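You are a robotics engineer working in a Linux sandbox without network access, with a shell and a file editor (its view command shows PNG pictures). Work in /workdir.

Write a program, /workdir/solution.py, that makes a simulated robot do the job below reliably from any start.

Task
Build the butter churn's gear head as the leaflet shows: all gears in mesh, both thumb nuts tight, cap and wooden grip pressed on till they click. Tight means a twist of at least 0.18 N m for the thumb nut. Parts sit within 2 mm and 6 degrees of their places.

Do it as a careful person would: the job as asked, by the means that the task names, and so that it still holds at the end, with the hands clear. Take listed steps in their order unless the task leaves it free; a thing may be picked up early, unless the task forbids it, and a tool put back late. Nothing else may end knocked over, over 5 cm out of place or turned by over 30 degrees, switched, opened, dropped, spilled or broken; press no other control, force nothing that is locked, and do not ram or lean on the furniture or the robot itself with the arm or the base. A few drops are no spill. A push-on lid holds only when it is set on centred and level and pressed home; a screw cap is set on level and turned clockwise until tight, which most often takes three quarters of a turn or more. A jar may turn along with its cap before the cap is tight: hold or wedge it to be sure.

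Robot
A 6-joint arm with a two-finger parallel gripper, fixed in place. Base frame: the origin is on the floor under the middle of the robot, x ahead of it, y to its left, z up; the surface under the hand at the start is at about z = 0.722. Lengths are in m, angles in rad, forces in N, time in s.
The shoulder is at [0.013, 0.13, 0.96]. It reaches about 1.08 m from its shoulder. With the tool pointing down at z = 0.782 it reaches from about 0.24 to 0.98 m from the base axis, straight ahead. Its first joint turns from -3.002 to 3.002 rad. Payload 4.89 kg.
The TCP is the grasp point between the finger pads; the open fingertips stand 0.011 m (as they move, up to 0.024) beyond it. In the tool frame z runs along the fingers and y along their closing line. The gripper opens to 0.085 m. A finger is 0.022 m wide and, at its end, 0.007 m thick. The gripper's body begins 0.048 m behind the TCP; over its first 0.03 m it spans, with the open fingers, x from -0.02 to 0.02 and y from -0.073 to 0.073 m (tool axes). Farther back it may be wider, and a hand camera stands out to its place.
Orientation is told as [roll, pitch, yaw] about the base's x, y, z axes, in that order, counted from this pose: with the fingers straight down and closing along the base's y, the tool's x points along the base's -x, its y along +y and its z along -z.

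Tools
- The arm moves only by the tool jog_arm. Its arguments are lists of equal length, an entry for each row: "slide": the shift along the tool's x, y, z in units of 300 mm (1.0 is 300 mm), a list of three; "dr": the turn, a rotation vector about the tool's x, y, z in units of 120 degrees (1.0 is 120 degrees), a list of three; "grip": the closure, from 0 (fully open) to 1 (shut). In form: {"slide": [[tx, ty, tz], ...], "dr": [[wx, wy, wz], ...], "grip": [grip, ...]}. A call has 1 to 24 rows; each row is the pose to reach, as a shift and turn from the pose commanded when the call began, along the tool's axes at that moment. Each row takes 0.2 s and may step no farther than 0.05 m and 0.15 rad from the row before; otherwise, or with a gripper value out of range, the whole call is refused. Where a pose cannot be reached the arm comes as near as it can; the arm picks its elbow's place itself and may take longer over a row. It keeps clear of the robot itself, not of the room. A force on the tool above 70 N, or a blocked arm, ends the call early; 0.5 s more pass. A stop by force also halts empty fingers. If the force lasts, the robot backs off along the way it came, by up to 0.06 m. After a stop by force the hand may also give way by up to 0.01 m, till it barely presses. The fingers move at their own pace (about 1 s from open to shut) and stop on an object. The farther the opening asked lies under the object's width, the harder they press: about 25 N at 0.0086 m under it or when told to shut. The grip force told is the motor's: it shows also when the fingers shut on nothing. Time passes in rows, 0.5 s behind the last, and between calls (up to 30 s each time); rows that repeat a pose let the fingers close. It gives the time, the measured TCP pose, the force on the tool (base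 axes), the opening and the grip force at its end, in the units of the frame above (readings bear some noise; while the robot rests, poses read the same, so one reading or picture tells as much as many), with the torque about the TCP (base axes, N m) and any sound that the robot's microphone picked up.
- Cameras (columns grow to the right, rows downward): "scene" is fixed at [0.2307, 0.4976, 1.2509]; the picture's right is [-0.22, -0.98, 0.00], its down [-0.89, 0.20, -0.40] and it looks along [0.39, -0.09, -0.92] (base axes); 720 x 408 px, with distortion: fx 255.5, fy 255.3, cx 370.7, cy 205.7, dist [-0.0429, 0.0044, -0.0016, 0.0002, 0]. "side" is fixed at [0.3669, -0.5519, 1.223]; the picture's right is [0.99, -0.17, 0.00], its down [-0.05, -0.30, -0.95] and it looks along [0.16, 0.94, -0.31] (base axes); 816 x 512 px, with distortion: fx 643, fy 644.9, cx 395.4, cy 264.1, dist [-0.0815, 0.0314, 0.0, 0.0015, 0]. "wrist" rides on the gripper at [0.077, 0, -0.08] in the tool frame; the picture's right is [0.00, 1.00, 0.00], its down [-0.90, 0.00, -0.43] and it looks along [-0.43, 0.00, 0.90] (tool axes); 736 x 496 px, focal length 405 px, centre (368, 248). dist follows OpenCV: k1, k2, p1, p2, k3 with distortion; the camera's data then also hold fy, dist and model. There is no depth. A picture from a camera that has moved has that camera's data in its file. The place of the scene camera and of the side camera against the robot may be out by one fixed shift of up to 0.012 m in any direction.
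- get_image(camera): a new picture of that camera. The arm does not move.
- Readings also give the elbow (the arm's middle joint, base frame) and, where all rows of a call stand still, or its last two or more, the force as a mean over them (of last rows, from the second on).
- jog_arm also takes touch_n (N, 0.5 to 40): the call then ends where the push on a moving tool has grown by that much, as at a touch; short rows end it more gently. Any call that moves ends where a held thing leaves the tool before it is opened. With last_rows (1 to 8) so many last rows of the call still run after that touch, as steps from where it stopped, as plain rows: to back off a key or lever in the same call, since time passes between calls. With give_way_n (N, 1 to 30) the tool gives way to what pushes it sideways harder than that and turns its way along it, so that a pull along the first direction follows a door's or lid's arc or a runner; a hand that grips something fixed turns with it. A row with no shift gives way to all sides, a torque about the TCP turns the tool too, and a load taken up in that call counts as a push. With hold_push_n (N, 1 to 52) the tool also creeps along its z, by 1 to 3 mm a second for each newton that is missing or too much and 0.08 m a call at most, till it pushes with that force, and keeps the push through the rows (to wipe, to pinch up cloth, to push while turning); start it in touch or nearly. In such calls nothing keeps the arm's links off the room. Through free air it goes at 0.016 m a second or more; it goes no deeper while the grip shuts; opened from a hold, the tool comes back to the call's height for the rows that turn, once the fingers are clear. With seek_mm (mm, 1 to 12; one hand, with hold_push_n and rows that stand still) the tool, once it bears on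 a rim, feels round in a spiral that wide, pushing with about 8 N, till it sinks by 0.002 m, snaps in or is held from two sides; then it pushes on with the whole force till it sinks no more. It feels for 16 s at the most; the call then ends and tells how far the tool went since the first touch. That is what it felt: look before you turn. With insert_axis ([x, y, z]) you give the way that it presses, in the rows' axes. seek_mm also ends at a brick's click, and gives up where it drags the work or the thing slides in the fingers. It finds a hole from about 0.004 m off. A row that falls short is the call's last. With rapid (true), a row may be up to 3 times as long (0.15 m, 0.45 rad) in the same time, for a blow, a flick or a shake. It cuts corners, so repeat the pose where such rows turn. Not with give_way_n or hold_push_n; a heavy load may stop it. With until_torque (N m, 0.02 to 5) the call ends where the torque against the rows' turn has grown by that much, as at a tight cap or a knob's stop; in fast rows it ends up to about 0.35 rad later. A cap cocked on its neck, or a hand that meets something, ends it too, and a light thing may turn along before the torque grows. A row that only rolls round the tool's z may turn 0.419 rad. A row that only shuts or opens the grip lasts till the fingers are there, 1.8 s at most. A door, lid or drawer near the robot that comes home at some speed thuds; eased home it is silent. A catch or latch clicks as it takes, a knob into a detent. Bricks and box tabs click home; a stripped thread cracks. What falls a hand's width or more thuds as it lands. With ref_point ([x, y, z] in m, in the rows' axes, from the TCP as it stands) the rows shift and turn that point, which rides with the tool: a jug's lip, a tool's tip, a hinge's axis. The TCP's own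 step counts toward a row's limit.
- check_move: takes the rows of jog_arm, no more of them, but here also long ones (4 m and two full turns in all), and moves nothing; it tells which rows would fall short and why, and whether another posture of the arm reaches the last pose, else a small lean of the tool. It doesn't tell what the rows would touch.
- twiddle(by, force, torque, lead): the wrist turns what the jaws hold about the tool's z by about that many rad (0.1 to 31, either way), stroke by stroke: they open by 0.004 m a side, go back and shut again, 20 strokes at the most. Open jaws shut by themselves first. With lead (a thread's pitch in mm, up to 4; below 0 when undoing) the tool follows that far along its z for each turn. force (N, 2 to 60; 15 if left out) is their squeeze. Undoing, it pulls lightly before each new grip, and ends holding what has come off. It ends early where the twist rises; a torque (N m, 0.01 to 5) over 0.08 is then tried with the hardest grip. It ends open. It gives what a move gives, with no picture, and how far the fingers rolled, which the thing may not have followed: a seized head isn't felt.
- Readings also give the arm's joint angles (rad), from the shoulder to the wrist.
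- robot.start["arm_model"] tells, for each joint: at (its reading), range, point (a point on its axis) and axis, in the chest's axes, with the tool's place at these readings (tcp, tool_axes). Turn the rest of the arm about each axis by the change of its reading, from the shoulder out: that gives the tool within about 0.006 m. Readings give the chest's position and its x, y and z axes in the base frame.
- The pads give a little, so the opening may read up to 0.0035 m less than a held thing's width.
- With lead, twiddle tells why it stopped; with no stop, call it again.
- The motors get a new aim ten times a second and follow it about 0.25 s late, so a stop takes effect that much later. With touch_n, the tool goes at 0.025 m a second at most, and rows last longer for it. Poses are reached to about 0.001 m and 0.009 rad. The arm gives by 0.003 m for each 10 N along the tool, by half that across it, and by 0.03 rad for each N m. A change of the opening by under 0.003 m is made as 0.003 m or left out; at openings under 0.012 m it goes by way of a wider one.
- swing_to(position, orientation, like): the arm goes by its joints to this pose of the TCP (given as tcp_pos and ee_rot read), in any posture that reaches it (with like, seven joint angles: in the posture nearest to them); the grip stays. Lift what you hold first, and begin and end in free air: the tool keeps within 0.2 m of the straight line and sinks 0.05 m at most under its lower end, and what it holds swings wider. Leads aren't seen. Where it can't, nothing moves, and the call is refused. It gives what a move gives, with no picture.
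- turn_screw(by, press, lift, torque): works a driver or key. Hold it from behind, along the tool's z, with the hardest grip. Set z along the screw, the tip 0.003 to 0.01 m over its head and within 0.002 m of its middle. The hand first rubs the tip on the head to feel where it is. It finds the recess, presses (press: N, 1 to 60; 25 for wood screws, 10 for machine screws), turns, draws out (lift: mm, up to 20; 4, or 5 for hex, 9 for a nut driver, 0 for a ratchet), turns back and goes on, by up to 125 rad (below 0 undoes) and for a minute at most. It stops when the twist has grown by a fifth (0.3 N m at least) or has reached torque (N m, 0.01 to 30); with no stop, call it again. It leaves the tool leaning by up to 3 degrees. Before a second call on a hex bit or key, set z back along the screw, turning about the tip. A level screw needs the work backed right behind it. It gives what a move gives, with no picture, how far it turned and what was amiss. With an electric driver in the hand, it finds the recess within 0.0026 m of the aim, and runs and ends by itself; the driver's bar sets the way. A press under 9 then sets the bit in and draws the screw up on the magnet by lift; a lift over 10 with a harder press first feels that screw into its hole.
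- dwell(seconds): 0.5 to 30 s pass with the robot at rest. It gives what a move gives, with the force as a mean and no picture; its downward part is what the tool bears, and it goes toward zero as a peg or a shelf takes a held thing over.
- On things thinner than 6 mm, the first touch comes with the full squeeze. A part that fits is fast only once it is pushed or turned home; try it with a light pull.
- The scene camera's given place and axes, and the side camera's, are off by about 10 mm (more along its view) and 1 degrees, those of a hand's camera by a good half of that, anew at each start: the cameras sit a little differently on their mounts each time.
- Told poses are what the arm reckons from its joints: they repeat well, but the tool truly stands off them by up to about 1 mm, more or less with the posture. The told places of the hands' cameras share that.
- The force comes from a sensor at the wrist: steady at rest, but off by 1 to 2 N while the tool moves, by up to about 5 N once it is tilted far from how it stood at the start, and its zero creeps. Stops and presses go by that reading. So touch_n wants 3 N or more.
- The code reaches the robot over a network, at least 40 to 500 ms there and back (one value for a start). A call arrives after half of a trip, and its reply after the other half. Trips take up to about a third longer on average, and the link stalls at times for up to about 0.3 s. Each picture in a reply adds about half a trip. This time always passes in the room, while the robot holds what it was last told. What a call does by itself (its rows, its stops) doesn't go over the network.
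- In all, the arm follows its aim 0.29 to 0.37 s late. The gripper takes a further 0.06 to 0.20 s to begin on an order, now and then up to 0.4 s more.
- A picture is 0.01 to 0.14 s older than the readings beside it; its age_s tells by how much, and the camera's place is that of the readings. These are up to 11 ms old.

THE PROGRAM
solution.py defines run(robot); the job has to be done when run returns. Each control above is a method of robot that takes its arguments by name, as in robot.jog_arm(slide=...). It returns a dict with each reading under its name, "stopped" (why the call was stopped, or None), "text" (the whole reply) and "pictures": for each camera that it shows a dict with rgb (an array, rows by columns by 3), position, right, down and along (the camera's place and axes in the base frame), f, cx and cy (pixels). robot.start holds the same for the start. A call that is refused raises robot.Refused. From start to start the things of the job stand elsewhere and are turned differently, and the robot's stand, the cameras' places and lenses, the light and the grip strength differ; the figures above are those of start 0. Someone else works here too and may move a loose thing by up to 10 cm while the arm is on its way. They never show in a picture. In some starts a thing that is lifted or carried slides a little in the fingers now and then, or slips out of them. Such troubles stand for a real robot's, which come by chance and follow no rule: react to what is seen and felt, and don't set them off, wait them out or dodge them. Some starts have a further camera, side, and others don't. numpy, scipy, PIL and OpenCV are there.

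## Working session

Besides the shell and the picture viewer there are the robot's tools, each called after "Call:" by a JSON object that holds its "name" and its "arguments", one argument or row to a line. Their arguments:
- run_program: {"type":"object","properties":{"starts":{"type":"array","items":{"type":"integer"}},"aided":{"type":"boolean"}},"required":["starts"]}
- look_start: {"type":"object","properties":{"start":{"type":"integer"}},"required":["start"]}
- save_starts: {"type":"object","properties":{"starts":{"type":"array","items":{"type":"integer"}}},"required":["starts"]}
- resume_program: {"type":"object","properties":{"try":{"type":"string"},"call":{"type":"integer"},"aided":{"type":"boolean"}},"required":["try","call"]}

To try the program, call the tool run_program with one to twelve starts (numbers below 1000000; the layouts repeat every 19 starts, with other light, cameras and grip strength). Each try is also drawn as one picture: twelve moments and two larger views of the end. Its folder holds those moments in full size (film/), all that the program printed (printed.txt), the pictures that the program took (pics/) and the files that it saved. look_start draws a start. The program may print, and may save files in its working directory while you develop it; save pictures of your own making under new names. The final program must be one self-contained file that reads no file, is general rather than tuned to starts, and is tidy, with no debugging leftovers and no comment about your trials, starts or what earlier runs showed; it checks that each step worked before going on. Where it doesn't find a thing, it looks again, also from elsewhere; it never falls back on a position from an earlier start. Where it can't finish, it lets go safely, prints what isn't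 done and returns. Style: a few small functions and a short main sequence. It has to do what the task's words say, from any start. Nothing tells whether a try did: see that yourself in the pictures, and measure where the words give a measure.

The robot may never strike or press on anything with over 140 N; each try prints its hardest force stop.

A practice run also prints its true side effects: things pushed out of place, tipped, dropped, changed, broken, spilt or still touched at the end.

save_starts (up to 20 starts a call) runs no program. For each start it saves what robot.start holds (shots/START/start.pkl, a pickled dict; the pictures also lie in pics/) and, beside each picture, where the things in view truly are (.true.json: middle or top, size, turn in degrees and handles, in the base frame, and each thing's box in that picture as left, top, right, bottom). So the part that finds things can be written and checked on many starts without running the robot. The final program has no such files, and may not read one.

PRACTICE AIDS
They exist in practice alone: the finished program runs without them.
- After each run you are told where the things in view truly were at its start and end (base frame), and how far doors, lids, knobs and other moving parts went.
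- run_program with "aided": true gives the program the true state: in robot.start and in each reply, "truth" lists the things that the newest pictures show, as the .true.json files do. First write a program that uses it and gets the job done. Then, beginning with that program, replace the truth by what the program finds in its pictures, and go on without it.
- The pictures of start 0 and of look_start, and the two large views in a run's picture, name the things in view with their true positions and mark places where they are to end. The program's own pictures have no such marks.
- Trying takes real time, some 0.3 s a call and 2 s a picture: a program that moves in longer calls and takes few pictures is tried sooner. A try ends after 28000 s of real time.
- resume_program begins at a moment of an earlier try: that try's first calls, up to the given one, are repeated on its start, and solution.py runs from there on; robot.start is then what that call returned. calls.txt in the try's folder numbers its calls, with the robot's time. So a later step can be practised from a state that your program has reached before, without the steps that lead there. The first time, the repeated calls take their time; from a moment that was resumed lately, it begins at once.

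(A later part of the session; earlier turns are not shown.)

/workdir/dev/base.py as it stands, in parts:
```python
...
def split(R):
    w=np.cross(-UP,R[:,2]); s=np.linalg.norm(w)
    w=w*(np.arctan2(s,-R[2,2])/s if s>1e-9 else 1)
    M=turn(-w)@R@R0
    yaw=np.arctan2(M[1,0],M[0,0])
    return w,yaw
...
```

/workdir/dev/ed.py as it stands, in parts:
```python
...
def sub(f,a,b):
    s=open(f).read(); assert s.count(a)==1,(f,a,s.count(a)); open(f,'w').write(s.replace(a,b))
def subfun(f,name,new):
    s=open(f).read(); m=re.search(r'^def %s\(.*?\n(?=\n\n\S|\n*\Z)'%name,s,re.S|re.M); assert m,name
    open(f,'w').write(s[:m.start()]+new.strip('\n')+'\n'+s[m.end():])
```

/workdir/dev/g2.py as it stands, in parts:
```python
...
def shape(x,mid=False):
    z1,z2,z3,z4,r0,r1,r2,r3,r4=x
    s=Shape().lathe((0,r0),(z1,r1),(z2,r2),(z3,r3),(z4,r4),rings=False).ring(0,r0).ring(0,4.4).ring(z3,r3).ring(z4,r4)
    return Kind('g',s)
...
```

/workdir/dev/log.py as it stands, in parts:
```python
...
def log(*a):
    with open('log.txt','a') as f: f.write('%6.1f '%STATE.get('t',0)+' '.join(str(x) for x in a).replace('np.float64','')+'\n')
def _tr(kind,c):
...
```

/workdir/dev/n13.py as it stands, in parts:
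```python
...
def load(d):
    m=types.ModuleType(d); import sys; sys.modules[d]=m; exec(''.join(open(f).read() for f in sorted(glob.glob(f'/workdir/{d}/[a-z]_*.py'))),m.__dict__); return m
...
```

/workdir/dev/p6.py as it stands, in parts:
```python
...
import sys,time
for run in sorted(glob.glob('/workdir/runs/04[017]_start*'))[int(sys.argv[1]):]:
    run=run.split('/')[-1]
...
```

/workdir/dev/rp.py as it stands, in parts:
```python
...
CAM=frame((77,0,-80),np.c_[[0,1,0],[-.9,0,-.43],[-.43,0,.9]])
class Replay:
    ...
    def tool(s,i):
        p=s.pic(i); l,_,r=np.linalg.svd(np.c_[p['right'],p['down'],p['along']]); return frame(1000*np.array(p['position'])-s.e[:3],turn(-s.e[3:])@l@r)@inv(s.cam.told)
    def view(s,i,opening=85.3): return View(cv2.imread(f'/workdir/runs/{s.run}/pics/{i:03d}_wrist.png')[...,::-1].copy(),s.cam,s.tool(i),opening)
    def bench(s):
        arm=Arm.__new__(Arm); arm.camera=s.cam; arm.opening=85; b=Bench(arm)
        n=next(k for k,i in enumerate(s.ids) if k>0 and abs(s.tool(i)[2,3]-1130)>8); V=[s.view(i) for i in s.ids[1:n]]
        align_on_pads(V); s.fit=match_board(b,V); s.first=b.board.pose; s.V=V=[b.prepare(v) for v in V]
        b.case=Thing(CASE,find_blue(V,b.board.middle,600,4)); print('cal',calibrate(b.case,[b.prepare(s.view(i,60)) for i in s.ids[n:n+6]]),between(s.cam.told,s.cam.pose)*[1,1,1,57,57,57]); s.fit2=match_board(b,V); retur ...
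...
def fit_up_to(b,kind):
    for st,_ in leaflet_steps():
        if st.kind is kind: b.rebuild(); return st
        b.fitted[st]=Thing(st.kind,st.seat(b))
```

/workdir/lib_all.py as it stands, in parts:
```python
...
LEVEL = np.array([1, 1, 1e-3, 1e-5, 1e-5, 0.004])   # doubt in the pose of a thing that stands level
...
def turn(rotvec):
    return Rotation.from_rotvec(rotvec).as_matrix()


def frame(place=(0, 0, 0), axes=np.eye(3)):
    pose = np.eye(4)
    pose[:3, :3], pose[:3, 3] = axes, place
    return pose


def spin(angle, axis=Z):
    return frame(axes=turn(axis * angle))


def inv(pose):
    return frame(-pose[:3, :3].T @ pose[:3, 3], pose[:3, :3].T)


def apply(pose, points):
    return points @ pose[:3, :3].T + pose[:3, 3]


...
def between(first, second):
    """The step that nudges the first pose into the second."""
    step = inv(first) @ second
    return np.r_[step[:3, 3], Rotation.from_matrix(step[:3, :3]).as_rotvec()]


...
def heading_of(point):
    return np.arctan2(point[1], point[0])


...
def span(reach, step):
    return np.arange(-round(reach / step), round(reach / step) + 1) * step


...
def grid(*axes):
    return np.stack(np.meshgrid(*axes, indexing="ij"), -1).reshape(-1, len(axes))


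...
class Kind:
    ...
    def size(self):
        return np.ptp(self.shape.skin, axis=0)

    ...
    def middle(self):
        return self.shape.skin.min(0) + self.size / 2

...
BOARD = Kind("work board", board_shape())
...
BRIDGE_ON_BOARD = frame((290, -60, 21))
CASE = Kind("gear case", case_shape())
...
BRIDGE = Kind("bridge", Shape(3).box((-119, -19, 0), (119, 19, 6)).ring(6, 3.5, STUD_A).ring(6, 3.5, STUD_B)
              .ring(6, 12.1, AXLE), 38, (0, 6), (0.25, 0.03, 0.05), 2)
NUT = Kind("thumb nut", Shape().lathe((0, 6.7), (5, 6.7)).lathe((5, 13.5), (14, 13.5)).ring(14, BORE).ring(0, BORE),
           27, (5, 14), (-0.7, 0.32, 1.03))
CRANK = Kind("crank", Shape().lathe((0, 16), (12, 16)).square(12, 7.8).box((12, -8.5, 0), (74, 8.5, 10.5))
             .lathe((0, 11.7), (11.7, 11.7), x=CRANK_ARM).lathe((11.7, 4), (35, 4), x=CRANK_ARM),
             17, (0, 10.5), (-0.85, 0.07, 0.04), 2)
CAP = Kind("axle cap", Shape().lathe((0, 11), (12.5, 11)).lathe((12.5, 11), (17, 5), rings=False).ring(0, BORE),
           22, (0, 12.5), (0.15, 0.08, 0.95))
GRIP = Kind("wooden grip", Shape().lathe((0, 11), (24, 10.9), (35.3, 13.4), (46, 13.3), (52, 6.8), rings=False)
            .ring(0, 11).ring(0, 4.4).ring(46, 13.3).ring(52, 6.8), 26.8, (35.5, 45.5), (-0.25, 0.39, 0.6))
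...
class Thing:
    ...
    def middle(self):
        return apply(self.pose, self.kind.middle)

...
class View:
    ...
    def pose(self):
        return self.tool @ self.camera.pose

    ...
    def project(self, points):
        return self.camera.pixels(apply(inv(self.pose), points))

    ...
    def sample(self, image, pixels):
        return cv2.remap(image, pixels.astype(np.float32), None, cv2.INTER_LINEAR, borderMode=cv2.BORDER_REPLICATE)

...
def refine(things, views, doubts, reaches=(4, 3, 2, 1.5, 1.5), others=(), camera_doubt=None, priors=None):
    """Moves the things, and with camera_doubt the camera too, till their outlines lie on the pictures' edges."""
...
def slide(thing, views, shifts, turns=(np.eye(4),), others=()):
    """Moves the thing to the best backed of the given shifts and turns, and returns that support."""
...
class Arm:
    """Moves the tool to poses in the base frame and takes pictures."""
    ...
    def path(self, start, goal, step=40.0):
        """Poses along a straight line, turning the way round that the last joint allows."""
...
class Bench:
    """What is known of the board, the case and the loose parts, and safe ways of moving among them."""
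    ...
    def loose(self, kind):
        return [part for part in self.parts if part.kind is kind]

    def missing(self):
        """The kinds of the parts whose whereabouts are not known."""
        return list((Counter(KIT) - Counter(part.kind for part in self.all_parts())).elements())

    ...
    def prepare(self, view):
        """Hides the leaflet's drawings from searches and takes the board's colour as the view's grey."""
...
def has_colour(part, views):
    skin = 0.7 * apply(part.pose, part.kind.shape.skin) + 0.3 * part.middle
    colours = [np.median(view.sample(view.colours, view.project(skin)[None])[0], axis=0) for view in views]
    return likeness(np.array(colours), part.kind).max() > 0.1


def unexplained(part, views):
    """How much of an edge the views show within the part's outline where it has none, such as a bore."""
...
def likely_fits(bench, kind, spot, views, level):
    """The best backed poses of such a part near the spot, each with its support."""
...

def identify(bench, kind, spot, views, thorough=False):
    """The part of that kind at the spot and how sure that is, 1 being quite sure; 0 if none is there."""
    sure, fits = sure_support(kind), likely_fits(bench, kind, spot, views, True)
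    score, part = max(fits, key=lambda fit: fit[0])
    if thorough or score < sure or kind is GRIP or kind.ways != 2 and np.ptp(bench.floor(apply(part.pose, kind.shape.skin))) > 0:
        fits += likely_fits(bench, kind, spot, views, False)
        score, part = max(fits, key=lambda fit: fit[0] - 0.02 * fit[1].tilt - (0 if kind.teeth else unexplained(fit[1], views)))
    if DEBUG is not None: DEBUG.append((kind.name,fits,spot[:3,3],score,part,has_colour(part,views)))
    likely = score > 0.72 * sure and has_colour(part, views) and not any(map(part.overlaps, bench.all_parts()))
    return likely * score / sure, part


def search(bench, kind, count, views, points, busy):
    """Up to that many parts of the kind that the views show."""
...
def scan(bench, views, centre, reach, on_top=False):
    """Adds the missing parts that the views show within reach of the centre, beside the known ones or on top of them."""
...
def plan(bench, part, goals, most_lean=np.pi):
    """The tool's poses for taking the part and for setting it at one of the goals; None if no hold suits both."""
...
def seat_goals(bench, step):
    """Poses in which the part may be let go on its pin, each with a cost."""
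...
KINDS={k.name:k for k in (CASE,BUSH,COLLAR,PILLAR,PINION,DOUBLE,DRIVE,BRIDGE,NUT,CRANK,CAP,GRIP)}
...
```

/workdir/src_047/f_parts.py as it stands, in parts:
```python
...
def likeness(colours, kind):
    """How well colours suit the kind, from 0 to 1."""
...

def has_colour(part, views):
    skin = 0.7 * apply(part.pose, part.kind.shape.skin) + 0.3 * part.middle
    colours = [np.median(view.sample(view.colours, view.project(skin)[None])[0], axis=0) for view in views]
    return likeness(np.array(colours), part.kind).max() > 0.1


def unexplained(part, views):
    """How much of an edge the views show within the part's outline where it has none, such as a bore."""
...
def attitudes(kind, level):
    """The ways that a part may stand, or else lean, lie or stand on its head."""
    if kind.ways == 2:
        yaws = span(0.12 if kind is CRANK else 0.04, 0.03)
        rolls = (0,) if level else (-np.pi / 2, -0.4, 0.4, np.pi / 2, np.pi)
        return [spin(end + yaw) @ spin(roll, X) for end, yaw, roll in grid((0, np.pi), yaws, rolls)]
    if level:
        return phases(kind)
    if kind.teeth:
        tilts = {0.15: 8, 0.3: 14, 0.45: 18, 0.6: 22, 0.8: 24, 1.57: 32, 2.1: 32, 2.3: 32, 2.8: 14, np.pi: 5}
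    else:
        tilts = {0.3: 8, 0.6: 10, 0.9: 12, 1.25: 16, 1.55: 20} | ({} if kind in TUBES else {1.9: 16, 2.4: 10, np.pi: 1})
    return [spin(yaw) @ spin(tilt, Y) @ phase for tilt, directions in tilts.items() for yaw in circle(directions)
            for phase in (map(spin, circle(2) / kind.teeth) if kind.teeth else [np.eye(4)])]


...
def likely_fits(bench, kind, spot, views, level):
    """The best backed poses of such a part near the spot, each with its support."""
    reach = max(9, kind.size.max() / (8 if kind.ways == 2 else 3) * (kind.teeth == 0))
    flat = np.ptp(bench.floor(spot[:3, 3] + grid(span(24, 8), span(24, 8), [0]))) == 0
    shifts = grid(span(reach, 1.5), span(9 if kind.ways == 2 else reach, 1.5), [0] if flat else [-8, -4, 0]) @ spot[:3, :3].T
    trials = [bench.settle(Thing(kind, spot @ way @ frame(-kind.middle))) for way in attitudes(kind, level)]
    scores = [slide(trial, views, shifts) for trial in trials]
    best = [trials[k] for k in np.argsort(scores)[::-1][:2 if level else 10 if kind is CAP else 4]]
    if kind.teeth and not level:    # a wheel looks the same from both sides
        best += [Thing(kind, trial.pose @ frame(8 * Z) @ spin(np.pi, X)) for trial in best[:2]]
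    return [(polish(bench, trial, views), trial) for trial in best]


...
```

View /workdir/pics/t.png

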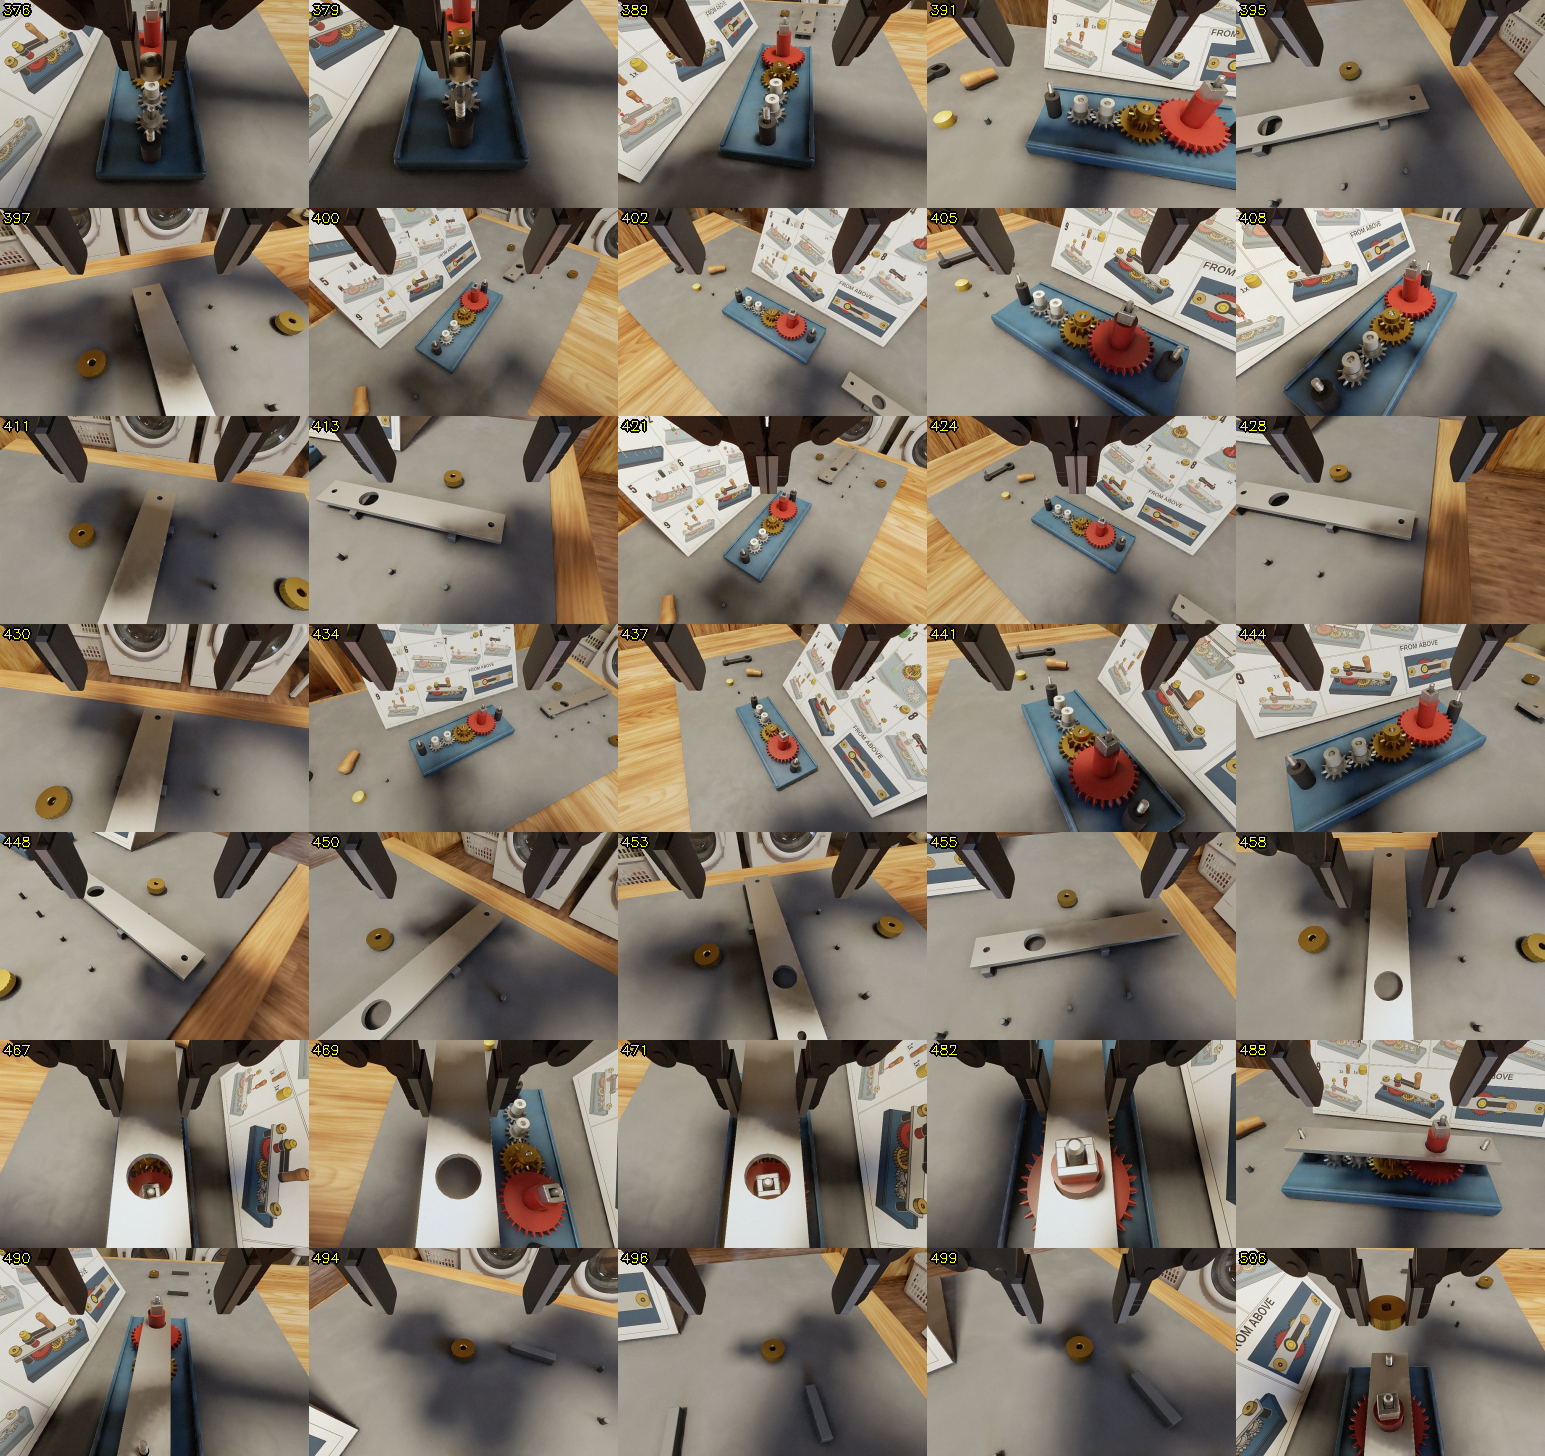

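```bash
cd /workdir; cat > dev/p7.py <<'EOF'
from rp import *
import sys,time
def d(b,t): return (between(b.board.pose@BRIDGE_ON_BOARD,t.pose)*[1,1,1,57,57,57]).round(0)
for run in sys.argv[1:]:
    R=Replay(run,told=CAM.copy())
    n=next((k for k,i in enumerate(R.ids) if k>0 and abs(R.tool(i)[2,3]-1130)>8),len(R.ids))
    b=R.bench()
    S=[b.prepare(R.view(i)) for i in R.ids[n+6:n+18]]
    slide(b.board, S, grid(span(16, 1), span(16, 1), [0]), [spin(angle) for angle in span(0.02, 0.005)]); refine([b.board], S, [LEVEL * 2], (2, 1.5))
    _id=identify
    import lib
    def idf(bench,kind,spot,views,thorough=False):
        r=_id(bench,kind,spot,views,thorough)
        if kind is BRIDGE: print('  spot',(between(b.board.pose@BRIDGE_ON_BOARD,spot)*[1,1,1,57,57,57]).round(0),'->',round(r[0],2),d(b,r[1]),len(views))
        return r
    search.__globals__['identify']=idf
    scan(b,S,apply(b.board.pose,-110*Y),600)
    search.__globals__['identify']=_id
    print(run,[k.name for k in b.missing()],[d(b,t) for t in b.loose(BRIDGE)])
    if run.endswith('1024'):
        part=b.loose(BRIDGE)[0]; b.parts.remove(part)
        for ids in (395,397),(411,413),(428,430),(448,450),(453,455):
            V=[b.prepare(R.view(i)) for i in ids]
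            spot = frame(part.middle, turn(Z * heading_of(part.pose[:3, 0])))
            fits=likely_fits(b,BRIDGE,spot,V,True)+likely_fits(b,BRIDGE,spot,V,False)
            print(ids,[(round(s,2),d(b,t)) for s,t in fits][:4])
            s,part=identify(b,BRIDGE,spot,V,True); print('   ',s,d(b,part))
            t=Thing(BRIDGE,b.board.pose@BRIDGE_ON_BOARD); print('   true',[(round(s,2),d(b,t)) for s,t in likely_fits(b,BRIDGE,frame(t.middle,t.pose[:3,:3]),V,True)])
EOF
./py dev/p7.py 047_start1024 2>&1 | sed 's/np.float64//g; s/array//g'
```

```text
cal 0.5960569986878277 [-3.09 -0.16  3.1   0.47  0.34  0.17]
  spot [-4. -1. -1. -0. -0.  0.] -> 1.23 [-1.  1. -2.  0.  0. -0.] 3
047_start1024 [] [([-1.,  1., -2.,  0.,  0., -0.])]
(395, 397) [((0.87), ([-0.,  0., -1.,  0., -0., -0.])), ((0.67), ([ -0.,   0.,  -1.,  -0.,  -0., 179.])), ((0.86), ([ -1.,   0.,   5.,   0., 179.,   1.])), ((0.86), ([  -1.,    0.,    5., -179.,    0.,   -0.]))]
    1.3988967937174444 [-0.  0. -1.  0. -0. -0.]
   true [((0.87), ([-0.,  0., -1.,  0., -0., -0.])), ((0.67), ([ -0.,   0.,  -1.,  -0.,  -0., 179.]))]
(411, 413) [((0.79), ([-1., -0., -1.,  0., -0., -0.])), ((0.65), ([ -1.,  -0.,  -1.,  -0.,  -0., 179.])), ((0.71), ([  -1.,   -0.,    5.,    0., -179.,   -1.])), ((0.71), ([  -1.,   -0.,    5., -179.,   -0.,    0.]))]
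    1.2779982466823832 [-1. -0. -1.  0. -0. -0.]
   true [((0.79), ([-1., -0., -1.,  0., -0., -0.])), ((0.65), ([ -1.,  -0.,  -1.,  -0.,  -0., 179.]))]
(428, 430) [((0.4), ([29., -1., -1.,  0.,  0., -0.])), ((0.38), ([ 29.,  -1.,  -1.,   0.,  -0., 179.])), ((0.49), ([  30.,   -1.,    5., -179.,    1.,    0.])), ((0.49), ([  30.,   -1.,    5.,   -1., -179.,   -1.]))]
    0.7872361168485847 [  30.   -1.    5.   -1. -179.   -1.]
   true [((0.4), ([29., -1., -1.,  0.,  0., -0.])), ((0.38), ([ 29.,  -1.,  -1.,   0.,  -0., 179.]))]
(448, 450) [((0.84), ([41., -1., -1.,  0., -0., -1.])), ((0.67), ([ 41.,  -1.,  -1.,   0.,   0., 179.])), ((0.84), ([ 41.,  -1.,   6.,   1., 179.,  -1.])), ((0.84), ([ 41.,  -1.,   6., 179.,  -1.,   1.]))]
    1.354031149940703 [41. -1. -1.  0. -0. -1.]
   true [((0.44), ([23., -1., -1., -0.,  0., -0.])), ((0.41), ([ 23.,  -1.,  -1.,   0.,   0., 179.]))]
(453, 455) [((0.83), ([41., -1., -1., -0., -0., -1.])), ((0.66), ([ 41.,  -1.,  -1.,  -0.,   0., 179.])), ((0.83), ([ 41.,  -1.,   5.,   1., 179.,  -0.])), ((0.83), ([ 41.,  -1.,   5., 179.,  -1.,   0.]))]
    1.3314432929232785 [41. -1. -1. -0. -0. -1.]
   true [((0.4), ([ 31.,  -1.,  -1.,  -0.,   0., 179.])), ((0.39), ([23., -1., -1., -0., -0., -1.]))]
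```

```bash
cd /workdir; cat > dev/p8.py <<'EOF'
from rp import *
import sys,time
def d(b,t): return (between(b.board.pose@BRIDGE_ON_BOARD,t.pose)*[1,1,1,57,57,57]).round(0)
run='047_start1024'
R=Replay(run,told=CAM.copy())
n=next((k for k,i in enumerate(R.ids) if k>0 and abs(R.tool(i)[2,3]-1130)>8),len(R.ids))
b=R.bench()
S=[b.prepare(R.view(i)) for i in R.ids[n+6:n+18]]
slide(b.board, S, grid(span(16, 1), span(16, 1), [0]), [spin(angle) for angle in span(0.02, 0.005)]); refine([b.board], S, [LEVEL * 2], (2, 1.5))
scan(b,S,apply(b.board.pose,-110*Y),600)
b.parts=[p for p in b.parts if p.kind in (BRIDGE,NUT,CRANK,CAP,GRIP)]
st=fit_up_to(b,BRIDGE)
pickle.dump((b.board.pose,b.case.pose,[(p.kind.name,p.pose) for p in b.parts],R.cam.pose),open('/tmp/b1024.pkl','wb'))
print([(p.kind.name,apply(inv(b.board.pose@BRIDGE_ON_BOARD),p.middle).round()) for p in b.parts])
part=b.loose(BRIDGE)[0]; print(part.middle, np.hypot(*part.middle[:2]))
for ids in (395,397),(411,413),(428,430),(448,450),(453,455):
    print(ids,[R.tool(i)[:3,3].round() for i in ids],[R.view(i).project(part.middle).round() for i in ids])
for dx in (0,41):
    p=Thing(BRIDGE,part.pose@frame(dx*X)); b.parts=[q for q in b.parts if q.kind is not BRIDGE]+[p]
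    g=plan(b,p,seat_goals(b,st),1.15); print(dx,g and (inv(p.pose)@g[0]).round(2))
for ids in (395,397),(411,413):
    V=[b.prepare(R.view(i)) for i in ids]; b.parts=[q for q in b.parts if q.kind is not BRIDGE]
    spot = frame(part.middle, turn(Z * heading_of(part.pose[:3, 0])))
    fits=likely_fits(b,BRIDGE,spot,V,True)+likely_fits(b,BRIDGE,spot,V,False)
    for s,t in fits: print(round(s,3),round(unexplained(t,V),3),round(s-.02*t.tilt-unexplained(t,V),3),d(b,t))
EOF
./py dev/p8.py 2>&1 | sed 's/np.float64//g; s/array//g'
```

```text
cal 0.5960569986878277 [-3.09 -0.16  3.1   0.47  0.34  0.17]
[('crank', ([-690.,   28.,    5.])), ('wooden grip', ([-596.,   63.,   -1.])), ('axle cap', ([-576.,  -28.,   -5.])), ('thumb nut', ([  23., -148.,   -7.])), ('thumb nut', ([36., 75., -7.])), ('bridge', ([-1.,  1.,  1.]))]
[890.63 299.29 744.33] 939.5683141226712
(395, 397) [([920., 230., 846.]), ([933., 271., 846.])] [([530., 217.]), ([315.,  90.])]
(411, 413) [([917., 265., 846.]), ([925., 224., 846.])] [([413., 104.]), ([500., 275.])]
(428, 430) [([967., 182., 846.]), ([961., 224., 845.])] [([609., 290.]), ([454., -98.])]
(448, 450) [([959., 198., 846.]), ([933., 231., 845.])] [([493., 341.]), ([546.,  85.])]
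(453, 455) [([905., 295., 846.]), ([894., 255., 846.])] [([349., 172.]), ([453., 234.])]
0 [[-1.   -0.    0.    0.  ]
 [ 0.    1.    0.    0.  ]
 [ 0.   -0.   -1.   17.31]
 [ 0.    0.    0.    1.  ]]
41 [[-1.   -0.    0.    0.  ]
 [ 0.    1.    0.    0.  ]
 [ 0.   -0.   -1.   17.31]
 [ 0.    0.    0.    1.  ]]
0.867 0.028 0.839 [-0.  0. -1.  0. -0. -0.]
0.67 0.037 0.634 [ -0.   0.  -1.  -0.  -0. 179.]
0.857 0.04 0.754 [ -1.   0.   5.   0. 179.   1.]
0.857 0.04 0.754 [  -1.    0.    5. -179.    0.   -0.]
0.0 0.059 -0.121 [ -1.  -1.   3.  -1. 178.  -1.]
0.0 0.059 -0.121 [ -1.  -1.   3. 179.   1.   2.]
0.792 0.02 0.772 [-1. -0. -1.  0. -0. -0.]
0.652 0.029 0.623 [ -1.  -0.  -1.  -0.  -0. 179.]
0.73 0.036 0.631 [  -1.   -0.    5.    0. -179.   -1.]
0.73 0.036 0.631 [  -1.   -0.    5. -179.   -0.    0.]
0.0 0.054 -0.06 [-0.  1. -1. 17.  0.  0.]
0.514 0.054 0.398 [  -1.   -1.    4. -176.   -1.   -1.]
```

```bash
cd /workdir; python3 - <<'EOF'
import glob,re,collections,numpy as np
S=collections.defaultdict(list);I=collections.defaultdict(list)
for f in glob.glob('runs/0[23][0-9]*/log.txt'):
    if int(f[5:8])<28: continue
    for l in open(f):
        m=re.search(r'located ([a-z ]+) \[.* s ([\d.]+)',l)
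        if m: S[m[1]].append(float(m[2]))
        m=re.search(r'inspect \[.*?\] ([a-z ]+) \[.* s ([\d.]+)',l)
        if m: I[m[1]].append(float(m[2]))
for k in S: print(k,len(S[k]),np.percentile(S[k],[0,5,25,50]).round(2),'inspect',len(I[k]),np.percentile(I[k],[0,5,25,50]).round(2))
EOF
cat > dev/p9.py <<'EOF'
from rp import *
run='047_start1024'
R=Replay(run,told=CAM.copy())
bp,cp,parts,cam=pickle.load(open('/tmp/b1024.pkl','rb')); R.cam.pose=cam
arm=Arm.__new__(Arm); arm.camera=R.cam; arm.opening=85; b=Bench(arm); b.board=Thing(BOARD,bp); b.case=Thing(CASE,cp)
b.parts=[Thing(KINDS[n],p) for n,p in parts]
crank=b.loose(CRANK)[0]; b.parts.remove(crank)
for ids in (592,594),(625,627):
    V=[b.prepare(R.view(i)) for i in ids]
    spot = frame(crank.middle, turn(Z * heading_of(crank.pose[:3, 0])))
    fits=likely_fits(b,CRANK,spot,V,True)+likely_fits(b,CRANK,spot,V,False)
    for s,t in fits:
        skin = 0.7 * apply(t.pose, t.kind.shape.skin) + 0.3 * t.middle
        colours = [np.median(view.sample(view.colours, view.project(skin)[None])[0], axis=0) for view in V]
        print(ids,round(s,3),round(unexplained(t,V),3),has_colour(t,V),np.round(colours,2),(between(crank.pose,t.pose)*[1,1,1,57,57,57]).round(), V[0].grey,V[1].grey)
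EOF
./py dev/p9.py 2>&1 | sed 's/np.float64//g; s/array//g'
```

```text
wide bush 38 [0.66 0.77 0.8  0.84] inspect 24 [0.79 0.82 0.86 0.87]
pinion 120 [0.34 0.4  0.51 0.55] inspect 43 [0.5  0.55 0.6  0.62]
double gear 42 [0.34 0.39 0.56 0.59] inspect 21 [0.53 0.54 0.56 0.61]
drive gear 37 [0.51 0.55 0.58 0.6 ] inspect 20 [0.51 0.52 0.54 0.6 ]
pillar 54 [0.47 0.55 0.7  0.75] inspect 40 [0.66 0.67 0.72 0.78]
collar 56 [0.67 0.71 0.74 0.75] inspect 40 [0.61 0.61 0.68 0.71]
bridge 60 [0.45 0.56 0.77 0.81] inspect 21 [0.42 0.61 0.69 0.76]
thumb nut 47 [0.54 0.63 0.76 0.82] inspect 59 [0.73 0.75 0.78 0.79]
crank 47 [0.46 0.47 0.55 0.58] inspect 51 [0.51 0.54 0.59 0.61]
wooden grip 25 [0.5  0.64 0.69 0.73] inspect 30 [0.67 0.71 0.74 0.75]
axle cap 19 [0.6  0.64 0.83 0.9 ] inspect 36 [0.79 0.8  0.87 0.89]
(592, 594) 0.545 0.157 False [[-1.91  0.1   0.06]
 [-2.06  0.17  0.05]] [ 0.  0.  1. -0.  0.  1.] [129. 121. 107.] [127. 118. 103.]
(592, 594) 0.545 0.156 False [[-1.91  0.1   0.06]
 [-2.06  0.17  0.05]] [ 0.  0.  1. -0.  0.  1.] [129. 121. 107.] [127. 118. 103.]
(592, 594) 0.0 0.181 True [[-1.49  0.1   0.06]
 [-2.04  0.16  0.05]] [  0.  -3.  -0. -20.  -0.   2.] [129. 121. 107.] [127. 118. 103.]
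(592, 594) 0.0 0.182 True [[-1.49  0.1   0.05]
 [-2.08  0.17  0.05]] [ -0.  -2.   1. -19.   0.   1.] [129. 121. 107.] [127. 118. 103.]
(592, 594) 0.0 0.193 True [[-1.5   0.1   0.05]
 [-2.    0.14  0.04]] [ -0.  -4.  -0. -22.  -0.   3.] [129. 121. 107.] [127. 118. 103.]
(592, 594) 0.0 0.215 False [[-2.17  0.13  0.07]
 [-2.    0.17  0.05]] [-0.  3.  0. 25.  0.  0.] [129. 121. 107.] [127. 118. 103.]
(625, 627) 0.549 0.157 True [[-2.05  0.17  0.04]
 [-1.59  0.1   0.06]] [ 0.  0.  1. -0.  0.  1.] [123. 114.  99.] [138. 129. 114.]
(625, 627) 0.549 0.157 True [[-2.05  0.17  0.04]
 [-1.59  0.1   0.06]] [ 0.  0.  0. -0.  0.  1.] [123. 114.  99.] [138. 129. 114.]
(625, 627) 0.0 0.183 True [[-2.13  0.17  0.05]
 [-0.84  0.08  0.05]] [  0.  -3.  -1. -21.  -1.   1.] [123. 114.  99.] [138. 129. 114.]
(625, 627) 0.0 0.184 True [[-2.14  0.17  0.05]
 [-1.    0.08  0.05]] [ -0.  -2.  -1. -18.   1.   0.] [123. 114.  99.] [138. 129. 114.]
(625, 627) 0.0 0.215 False [[-2.05  0.18  0.07]
 [-1.87  0.1   0.05]] [-0.  1. -0. 21.  1.  4.] [123. 114.  99.] [138. 129. 114.]
(625, 627) 0.0 0.19 True [[-2.14  0.16  0.05]
 [-0.79  0.08  0.05]] [  0.  -4.  -1. -22.  -1.   3.] [123. 114.  99.] [138. 129. 114.]
```

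```bash
cd /workdir; cat > dev/p10.py <<'EOF'
from rp import *
import sys,time
out={}
for run in sorted(glob.glob('/workdir/runs/04[017]_start*'))[int(sys.argv[2])::2]:
    run=run.split('/')[-1]
    if run.endswith('1019'): continue
    R=Replay(run,told=CAM.copy())
    n=next((k for k,i in enumerate(R.ids) if k>0 and abs(R.tool(i)[2,3]-1130)>8),len(R.ids))
    b=R.bench(); t=time.time()
    S=[b.prepare(R.view(i)) for i in R.ids[n+6:n+18]]
    slide(b.board, S, grid(span(16, 1), span(16, 1), [0]), [spin(angle) for angle in span(0.02, 0.005)]); refine([b.board], S, [LEVEL * 2], (2, 1.5))
    scan(b,S,apply(b.board.pose,-110*Y),600)
    out[run]=[(p.kind.name,p.middle,p.tilt,heading_of(p.pose[:3,0])) for p in b.parts]
    print(run,[k.name for k in b.missing()],round(time.time()-t))
pickle.dump(out,open('/tmp/surv_%s_%s.pkl'%(sys.argv[1],sys.argv[2]),'wb'))
EOF
(./py dev/p10.py old 0 > /tmp/o0.txt 2>&1 & ./py dev/p10.py old 1 > /tmp/o1.txt 2>&1; wait); grep -hv "^cal" /tmp/o0.txt /tmp/o1.txt
cat > /tmp/e1.py <<'EOF'
import sys; sys.path.insert(0,'dev')
from ed import *
f='src/f_parts.py'
subfun(f,'has_colour','''
def has_colour(part, views):
    """Whether a view shows the part in its colour, be it in full light or in the hand's shadow."""
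    skin = 0.7 * apply(part.pose, part.kind.shape.skin) + 0.3 * part.middle
    colours = np.array([np.median(view.sample(view.colours, view.project(skin)[None])[0], axis=0) for view in views])
    return likeness(np.vstack([colours, colours + (0.7, 0, 0)]), part.kind).max() > 0.1
''')
sub(f,'''rolls = (0,) if level else (-np.pi / 2, -0.4, 0.4, np.pi / 2, np.pi)''','''rolls = [0] if level else [-np.pi / 2, -0.4, 0.4, np.pi / 2] + [np.pi] * (kind is CRANK)''')
sub(f,'''reach = max(9, kind.size.max() / (8 if kind.ways == 2 else 3) * (kind.teeth == 0))''','''reach = 9 if kind.teeth else max(9, kind.size.max() / 3)''')
EOF
python3 /tmp/e1.py
```

```text
Still running in the background as job /tmp/bash_jobs.1000/41300615a5fc (pid 7387).
```

```bash
cd /workdir; (./py dev/p10.py new 0 > /tmp/o0.txt 2>&1 & ./py dev/p10.py new 1 > /tmp/o1.txt 2>&1; wait); grep -hv "^cal" /tmp/o0.txt /tmp/o1.txt
python3 - <<'EOF'
import pickle,numpy as np
L=lambda t:{**pickle.load(open(f'/tmp/surv_{t}_0.pkl','rb')),**pickle.load(open(f'/tmp/surv_{t}_1.pkl','rb'))}
o,n=L('old'),L('new')
for r in o:
    for a,b in ((o,n),(n,o)):
        for k,m,t,y in a[r]:
            if not any(k==k2 and np.linalg.norm(m-m2)<3 and abs(t-t2)<.1 for k2,m2,t2,_ in b[r]): print(r,'old' if a is o else 'new',k,m.round(),round(t,2),round(y,2))
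EOF
```

```text
Still running in the background as job /tmp/bash_jobs.1000/06821e6ae0da (pid 7407).
```

```bash
cd /workdir; for j in 41300615a5fc 06821e6ae0da; do echo == $j; cat /tmp/bash_jobs.1000/$j/rc /tmp/bash_jobs.1000/$j/stdout /tmp/bash_jobs.1000/$j/stderr; done; ls -l --time-style=full-iso /tmp/surv_* src/f_parts.py; ps aux | grep p10 | head; diff src_047/f_parts.py src/f_parts.py
```

```text
== 41300615a5fc
0
040_start1007 [] 63
040_start1009 [] 120
040_start1011 [] 71
041_start1013 [] 67
041_start1015 [] 71
041_start1017 [] 66
047_start1021 [] 79
047_start1023 [] 143
040_start1008 [] 143
040_start1010 [] 62
040_start1012 [] 114
041_start1014 [] 94
041_start1016 [] 66
041_start1018 [] 177
047_start1020 [] 113
047_start1022 [] 105
047_start1024 [] 124
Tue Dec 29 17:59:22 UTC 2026
== 06821e6ae0da
-rw-r--r-- 1 agent agent 12031 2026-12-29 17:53:46.008686187 +0000 /tmp/surv_old_0.pkl
-rw-r--r-- 1 agent agent 13506 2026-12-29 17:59:22.611505224 +0000 /tmp/surv_old_1.pkl
-rw-r--r-- 1 agent agent 10254 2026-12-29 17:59:22.872666391 +0000 src/f_parts.py
agent     7557  0.0  0.0   4320  2672 ?        S    18:05   0:00 grep p10
13a14
>     """Whether a view shows the part in its colour, be it in full light or in the hand's shadow."""
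15,16c16,17
<     colours = [np.median(view.sample(view.colours, view.project(skin)[None])[0], axis=0) for view in views]
<     return likeness(np.array(colours), part.kind).max() > 0.1
---
>     colours = np.array([np.median(view.sample(view.colours, view.project(skin)[None])[0], axis=0) for view in views])
>     return likeness(np.vstack([colours, colours + (0.7, 0, 0)]), part.kind).max() > 0.1
38c39
<         rolls = (0,) if level else (-np.pi / 2, -0.4, 0.4, np.pi / 2, np.pi)
---
>         rolls = [0] if level else [-np.pi / 2, -0.4, 0.4, np.pi / 2] + [np.pi] * (kind is CRANK)
76c77
<     reach = max(9, kind.size.max() / (8 if kind.ways == 2 else 3) * (kind.teeth == 0))
---
>     reach = 9 if kind.teeth else max(9, kind.size.max() / 3)cat: /tmp/bash_jobs.1000/06821e6ae0da/rc: No such file or directory
```

```bash
cd /workdir; kill -- -$(cat /tmp/bash_jobs.1000/06821e6ae0da/pid); sleep 1; rm -f /tmp/surv_new_*; cat > /tmp/cmp.py <<'EOF'
import pickle,numpy as np
L=lambda t:{**pickle.load(open(f'/tmp/surv_{t}_0.pkl','rb')),**pickle.load(open(f'/tmp/surv_{t}_1.pkl','rb'))}
o,n=L('old'),L('new')
for r in o:
    for a,b in ((o,n),(n,o)):
        for k,m,t,y in a[r]:
            if not any(k==k2 and np.linalg.norm(m-m2)<3 and abs(t-t2)<.1 for k2,m2,t2,_ in b[r]): print(r,'old' if a is o else 'new',k,m.round(),round(t,2),round(y,2))
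EOF
(./py dev/p10.py new 0 > /tmp/n0.txt 2>&1 & ./py dev/p10.py new 1 > /tmp/n1.txt 2>&1; wait); grep -hv "^cal" /tmp/n0.txt /tmp/n1.txt; python3 /tmp/cmp.py
```

```text
Still running in the background as job /tmp/bash_jobs.1000/2c996ba30390 (pid 7574).
```

```bash
cd /workdir; for i in $(seq 55); do [ -f /tmp/bash_jobs.1000/2c996ba30390/rc ] && break; sleep 10; done; cat /tmp/bash_jobs.1000/2c996ba30390/{rc,stdout,stderr}
```

```text
0
040_start1007 [] 93
040_start1009 [] 138
040_start1011 [] 91
041_start1013 [] 75
041_start1015 [] 92
041_start1017 [] 89
047_start1021 [] 116
047_start1023 [] 96
040_start1008 [] 157
040_start1010 [] 61
040_start1012 [] 140
041_start1014 [] 100
041_start1016 [] 78
041_start1018 [] 151
047_start1020 [] 105
047_start1022 [] 90
047_start1024 [] 71
041_start1018 old crank [334. 699. 751.] 0.01 -2.37
041_start1018 new crank [333. 697. 754.] 0.01 -2.36
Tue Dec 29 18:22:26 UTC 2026
```

```bash
cd /workdir; ./build; python3 -m pyflakes solution.py 2>&1 | head; python3 -c "import solution" ; awk 'length>130' solution.py | wc -l; grep -n "find_grey" solution.py; md5sum solution.py; wc -l solution.py; rm -rf src_049; cp -r src src_049
sed -n '/^def overlook/,/^def find_blue/p;/^def calibrate/,/^def search_case/p' solution.py; df -h /workdir | tail -1; free -m
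```

```text
python3.13: No module named pyflakes
0
a9e0ea1ead20d990f002a23acddee28c  solution.py
1701 solution.py
def overlook(arm, heading):
    arm.move(raised(arm.aim, 1130), spin(np.clip(heading, -1.8, 1.8)) @ frame((540, 0, 1130), tool_axes(0, -0.15)))
    return arm.look()


def align_on_pads(views):
    """Shifts the camera from its told place till the finger pads are seen where they are. Returns the pads."""
    camera, pads = views[0].camera, Thing(Kind("pads", pad_shape(views[0].opening)), np.eye(4), True)
    camera.pose, sight = camera.told, unit(11 * X + 5 * Z - camera.told[:3, 3])
    slide(pads, views[-6::2], grid(span(18, 0.6), span(18, 0.6), span(24, 3)) @ [Y, np.cross(Y, sight), sight])
    refine([pads], views, [[3] * 3 + [1e-4] * 3])
    camera.pose, pads.pose = inv(pads.pose) @ camera.pose, np.eye(4)
    return pads


def match_board(bench, views):
    """Puts the board where the views show grey amid wood. Returns how well it stands out there."""
    points = level_grid((0, 0), 1500, 12, TABLE + 5)
    plans = [top_view(views, [np.clip((divide - view.warmth()) / 0.3, -0.5, 0.5) for view in views], points)
             for divide in (0.3, 0.55, 0.8)]
    fit, pose = max((next(rectangles(plan, points, (470, 260))) for plan in plans), key=lambda match: match[0])
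    bench.board = Thing(BOARD, frame(-5 * Z) @ pose @ spin(np.pi * (pose[:2, 1] @ pose[:2, 3] < 0)))
    refine([bench.board], views, [LEVEL * 8], (10, 8, 5, 3, 2))
    return fit


def find_board(bench):
    """Looks round from high up for the board. The more has been seen, the weaker a match will do."""
    start, views = heading_of(bench.arm.pose[:3, 3]), []
    bench.arm.set_opening(WIDE_OPEN)
    for change, enough in (0, 0.52), (-0.8, 0.52), (0.8, 0.46), (-1.6, 0.4), (1.6, 0.3):
        views.append(overlook(bench.arm, start + change))
        if match_board(bench, views) > 0.15:
            views += [overlook(bench.arm, heading_of(bench.board.middle) + side) for side in (0.4, 0, -0.4)]
            align_on_pads(views)
            if match_board(bench, views) > enough:
                return [bench.prepare(view) for view in views]
    raise Trouble("the work board is not in sight")


def find_blue(views, centre, reach, step):
def calibrate(case, views):
    """Finds the camera's true place on the hand, and the case, from the finger pads and the case's pins."""
    pads = align_on_pads(views)
    plate, turns = find_blue(views, case.middle, 180, 2), [spin(yaw) for yaw in span(0.03, 0.015)]
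    ends = [match_each(Thing(CASE, plate @ spin(end)), views, turns) for end in (0, np.pi)]
    copies = max(ends, key=lambda end: end[0])[1]
    case.pose = copies[0].pose
    reconcile(case, copies, pads, views)
    refine([case, pads], views, [[5, 5, 5, 0.02, 0.02, 0.03], [0.4] * 3 + [0.002] * 3], (3, 2, 2, 1.5, 1.5),
           camera_doubt=[6, 6, 6, 0.01, 0.01, 0.01])
    return np.median([support(case, [view]) for view in views])


def find_case(bench, views):
    """Finds the case and walks round it till the camera is calibrated on it, then measures the board anew."""
    stations = np.array([(-2.0, 0.2, 240, 30), (-1.1, -0.25, 300, -30), (-0.2, 0.25, 220, 0),
                         (0.7, -0.3, 300, 40), (1.6, 0.1, 250, -40), (2.3, 0.25, 330, 0)])
    for _ in range(3):
        with suppress(Trouble):
            bench.case = Thing(CASE, find_blue(views, bench.board.middle, 600, 4))
            bench.arm.set_opening(60)
            close = [bench.look_at(apply(bench.case.pose, np.array([x, 0, 45])), distance, yaw, pitch)
                     for yaw, pitch, distance, x in stations]
            if calibrate(bench.case, close) > 0.4:
                return match_board(bench, views)
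        align_on_pads(views)
        bench.detour, heading = next(bench.detours), heading_of(bench.board.middle)
        views = [bench.prepare(overlook(bench.arm, heading + side)) for side in (0.5, 0.1, -0.3)]
    raise Trouble("the case and its pins cannot be made out")


def search_case(case, guesses, views, others):
/dev/vda        252G  7.4G   74G  10% /
               total        used        free      shared  buff/cache   available
Mem:            3984         373        3453          13         402        3610
Swap:              0           0           0
```

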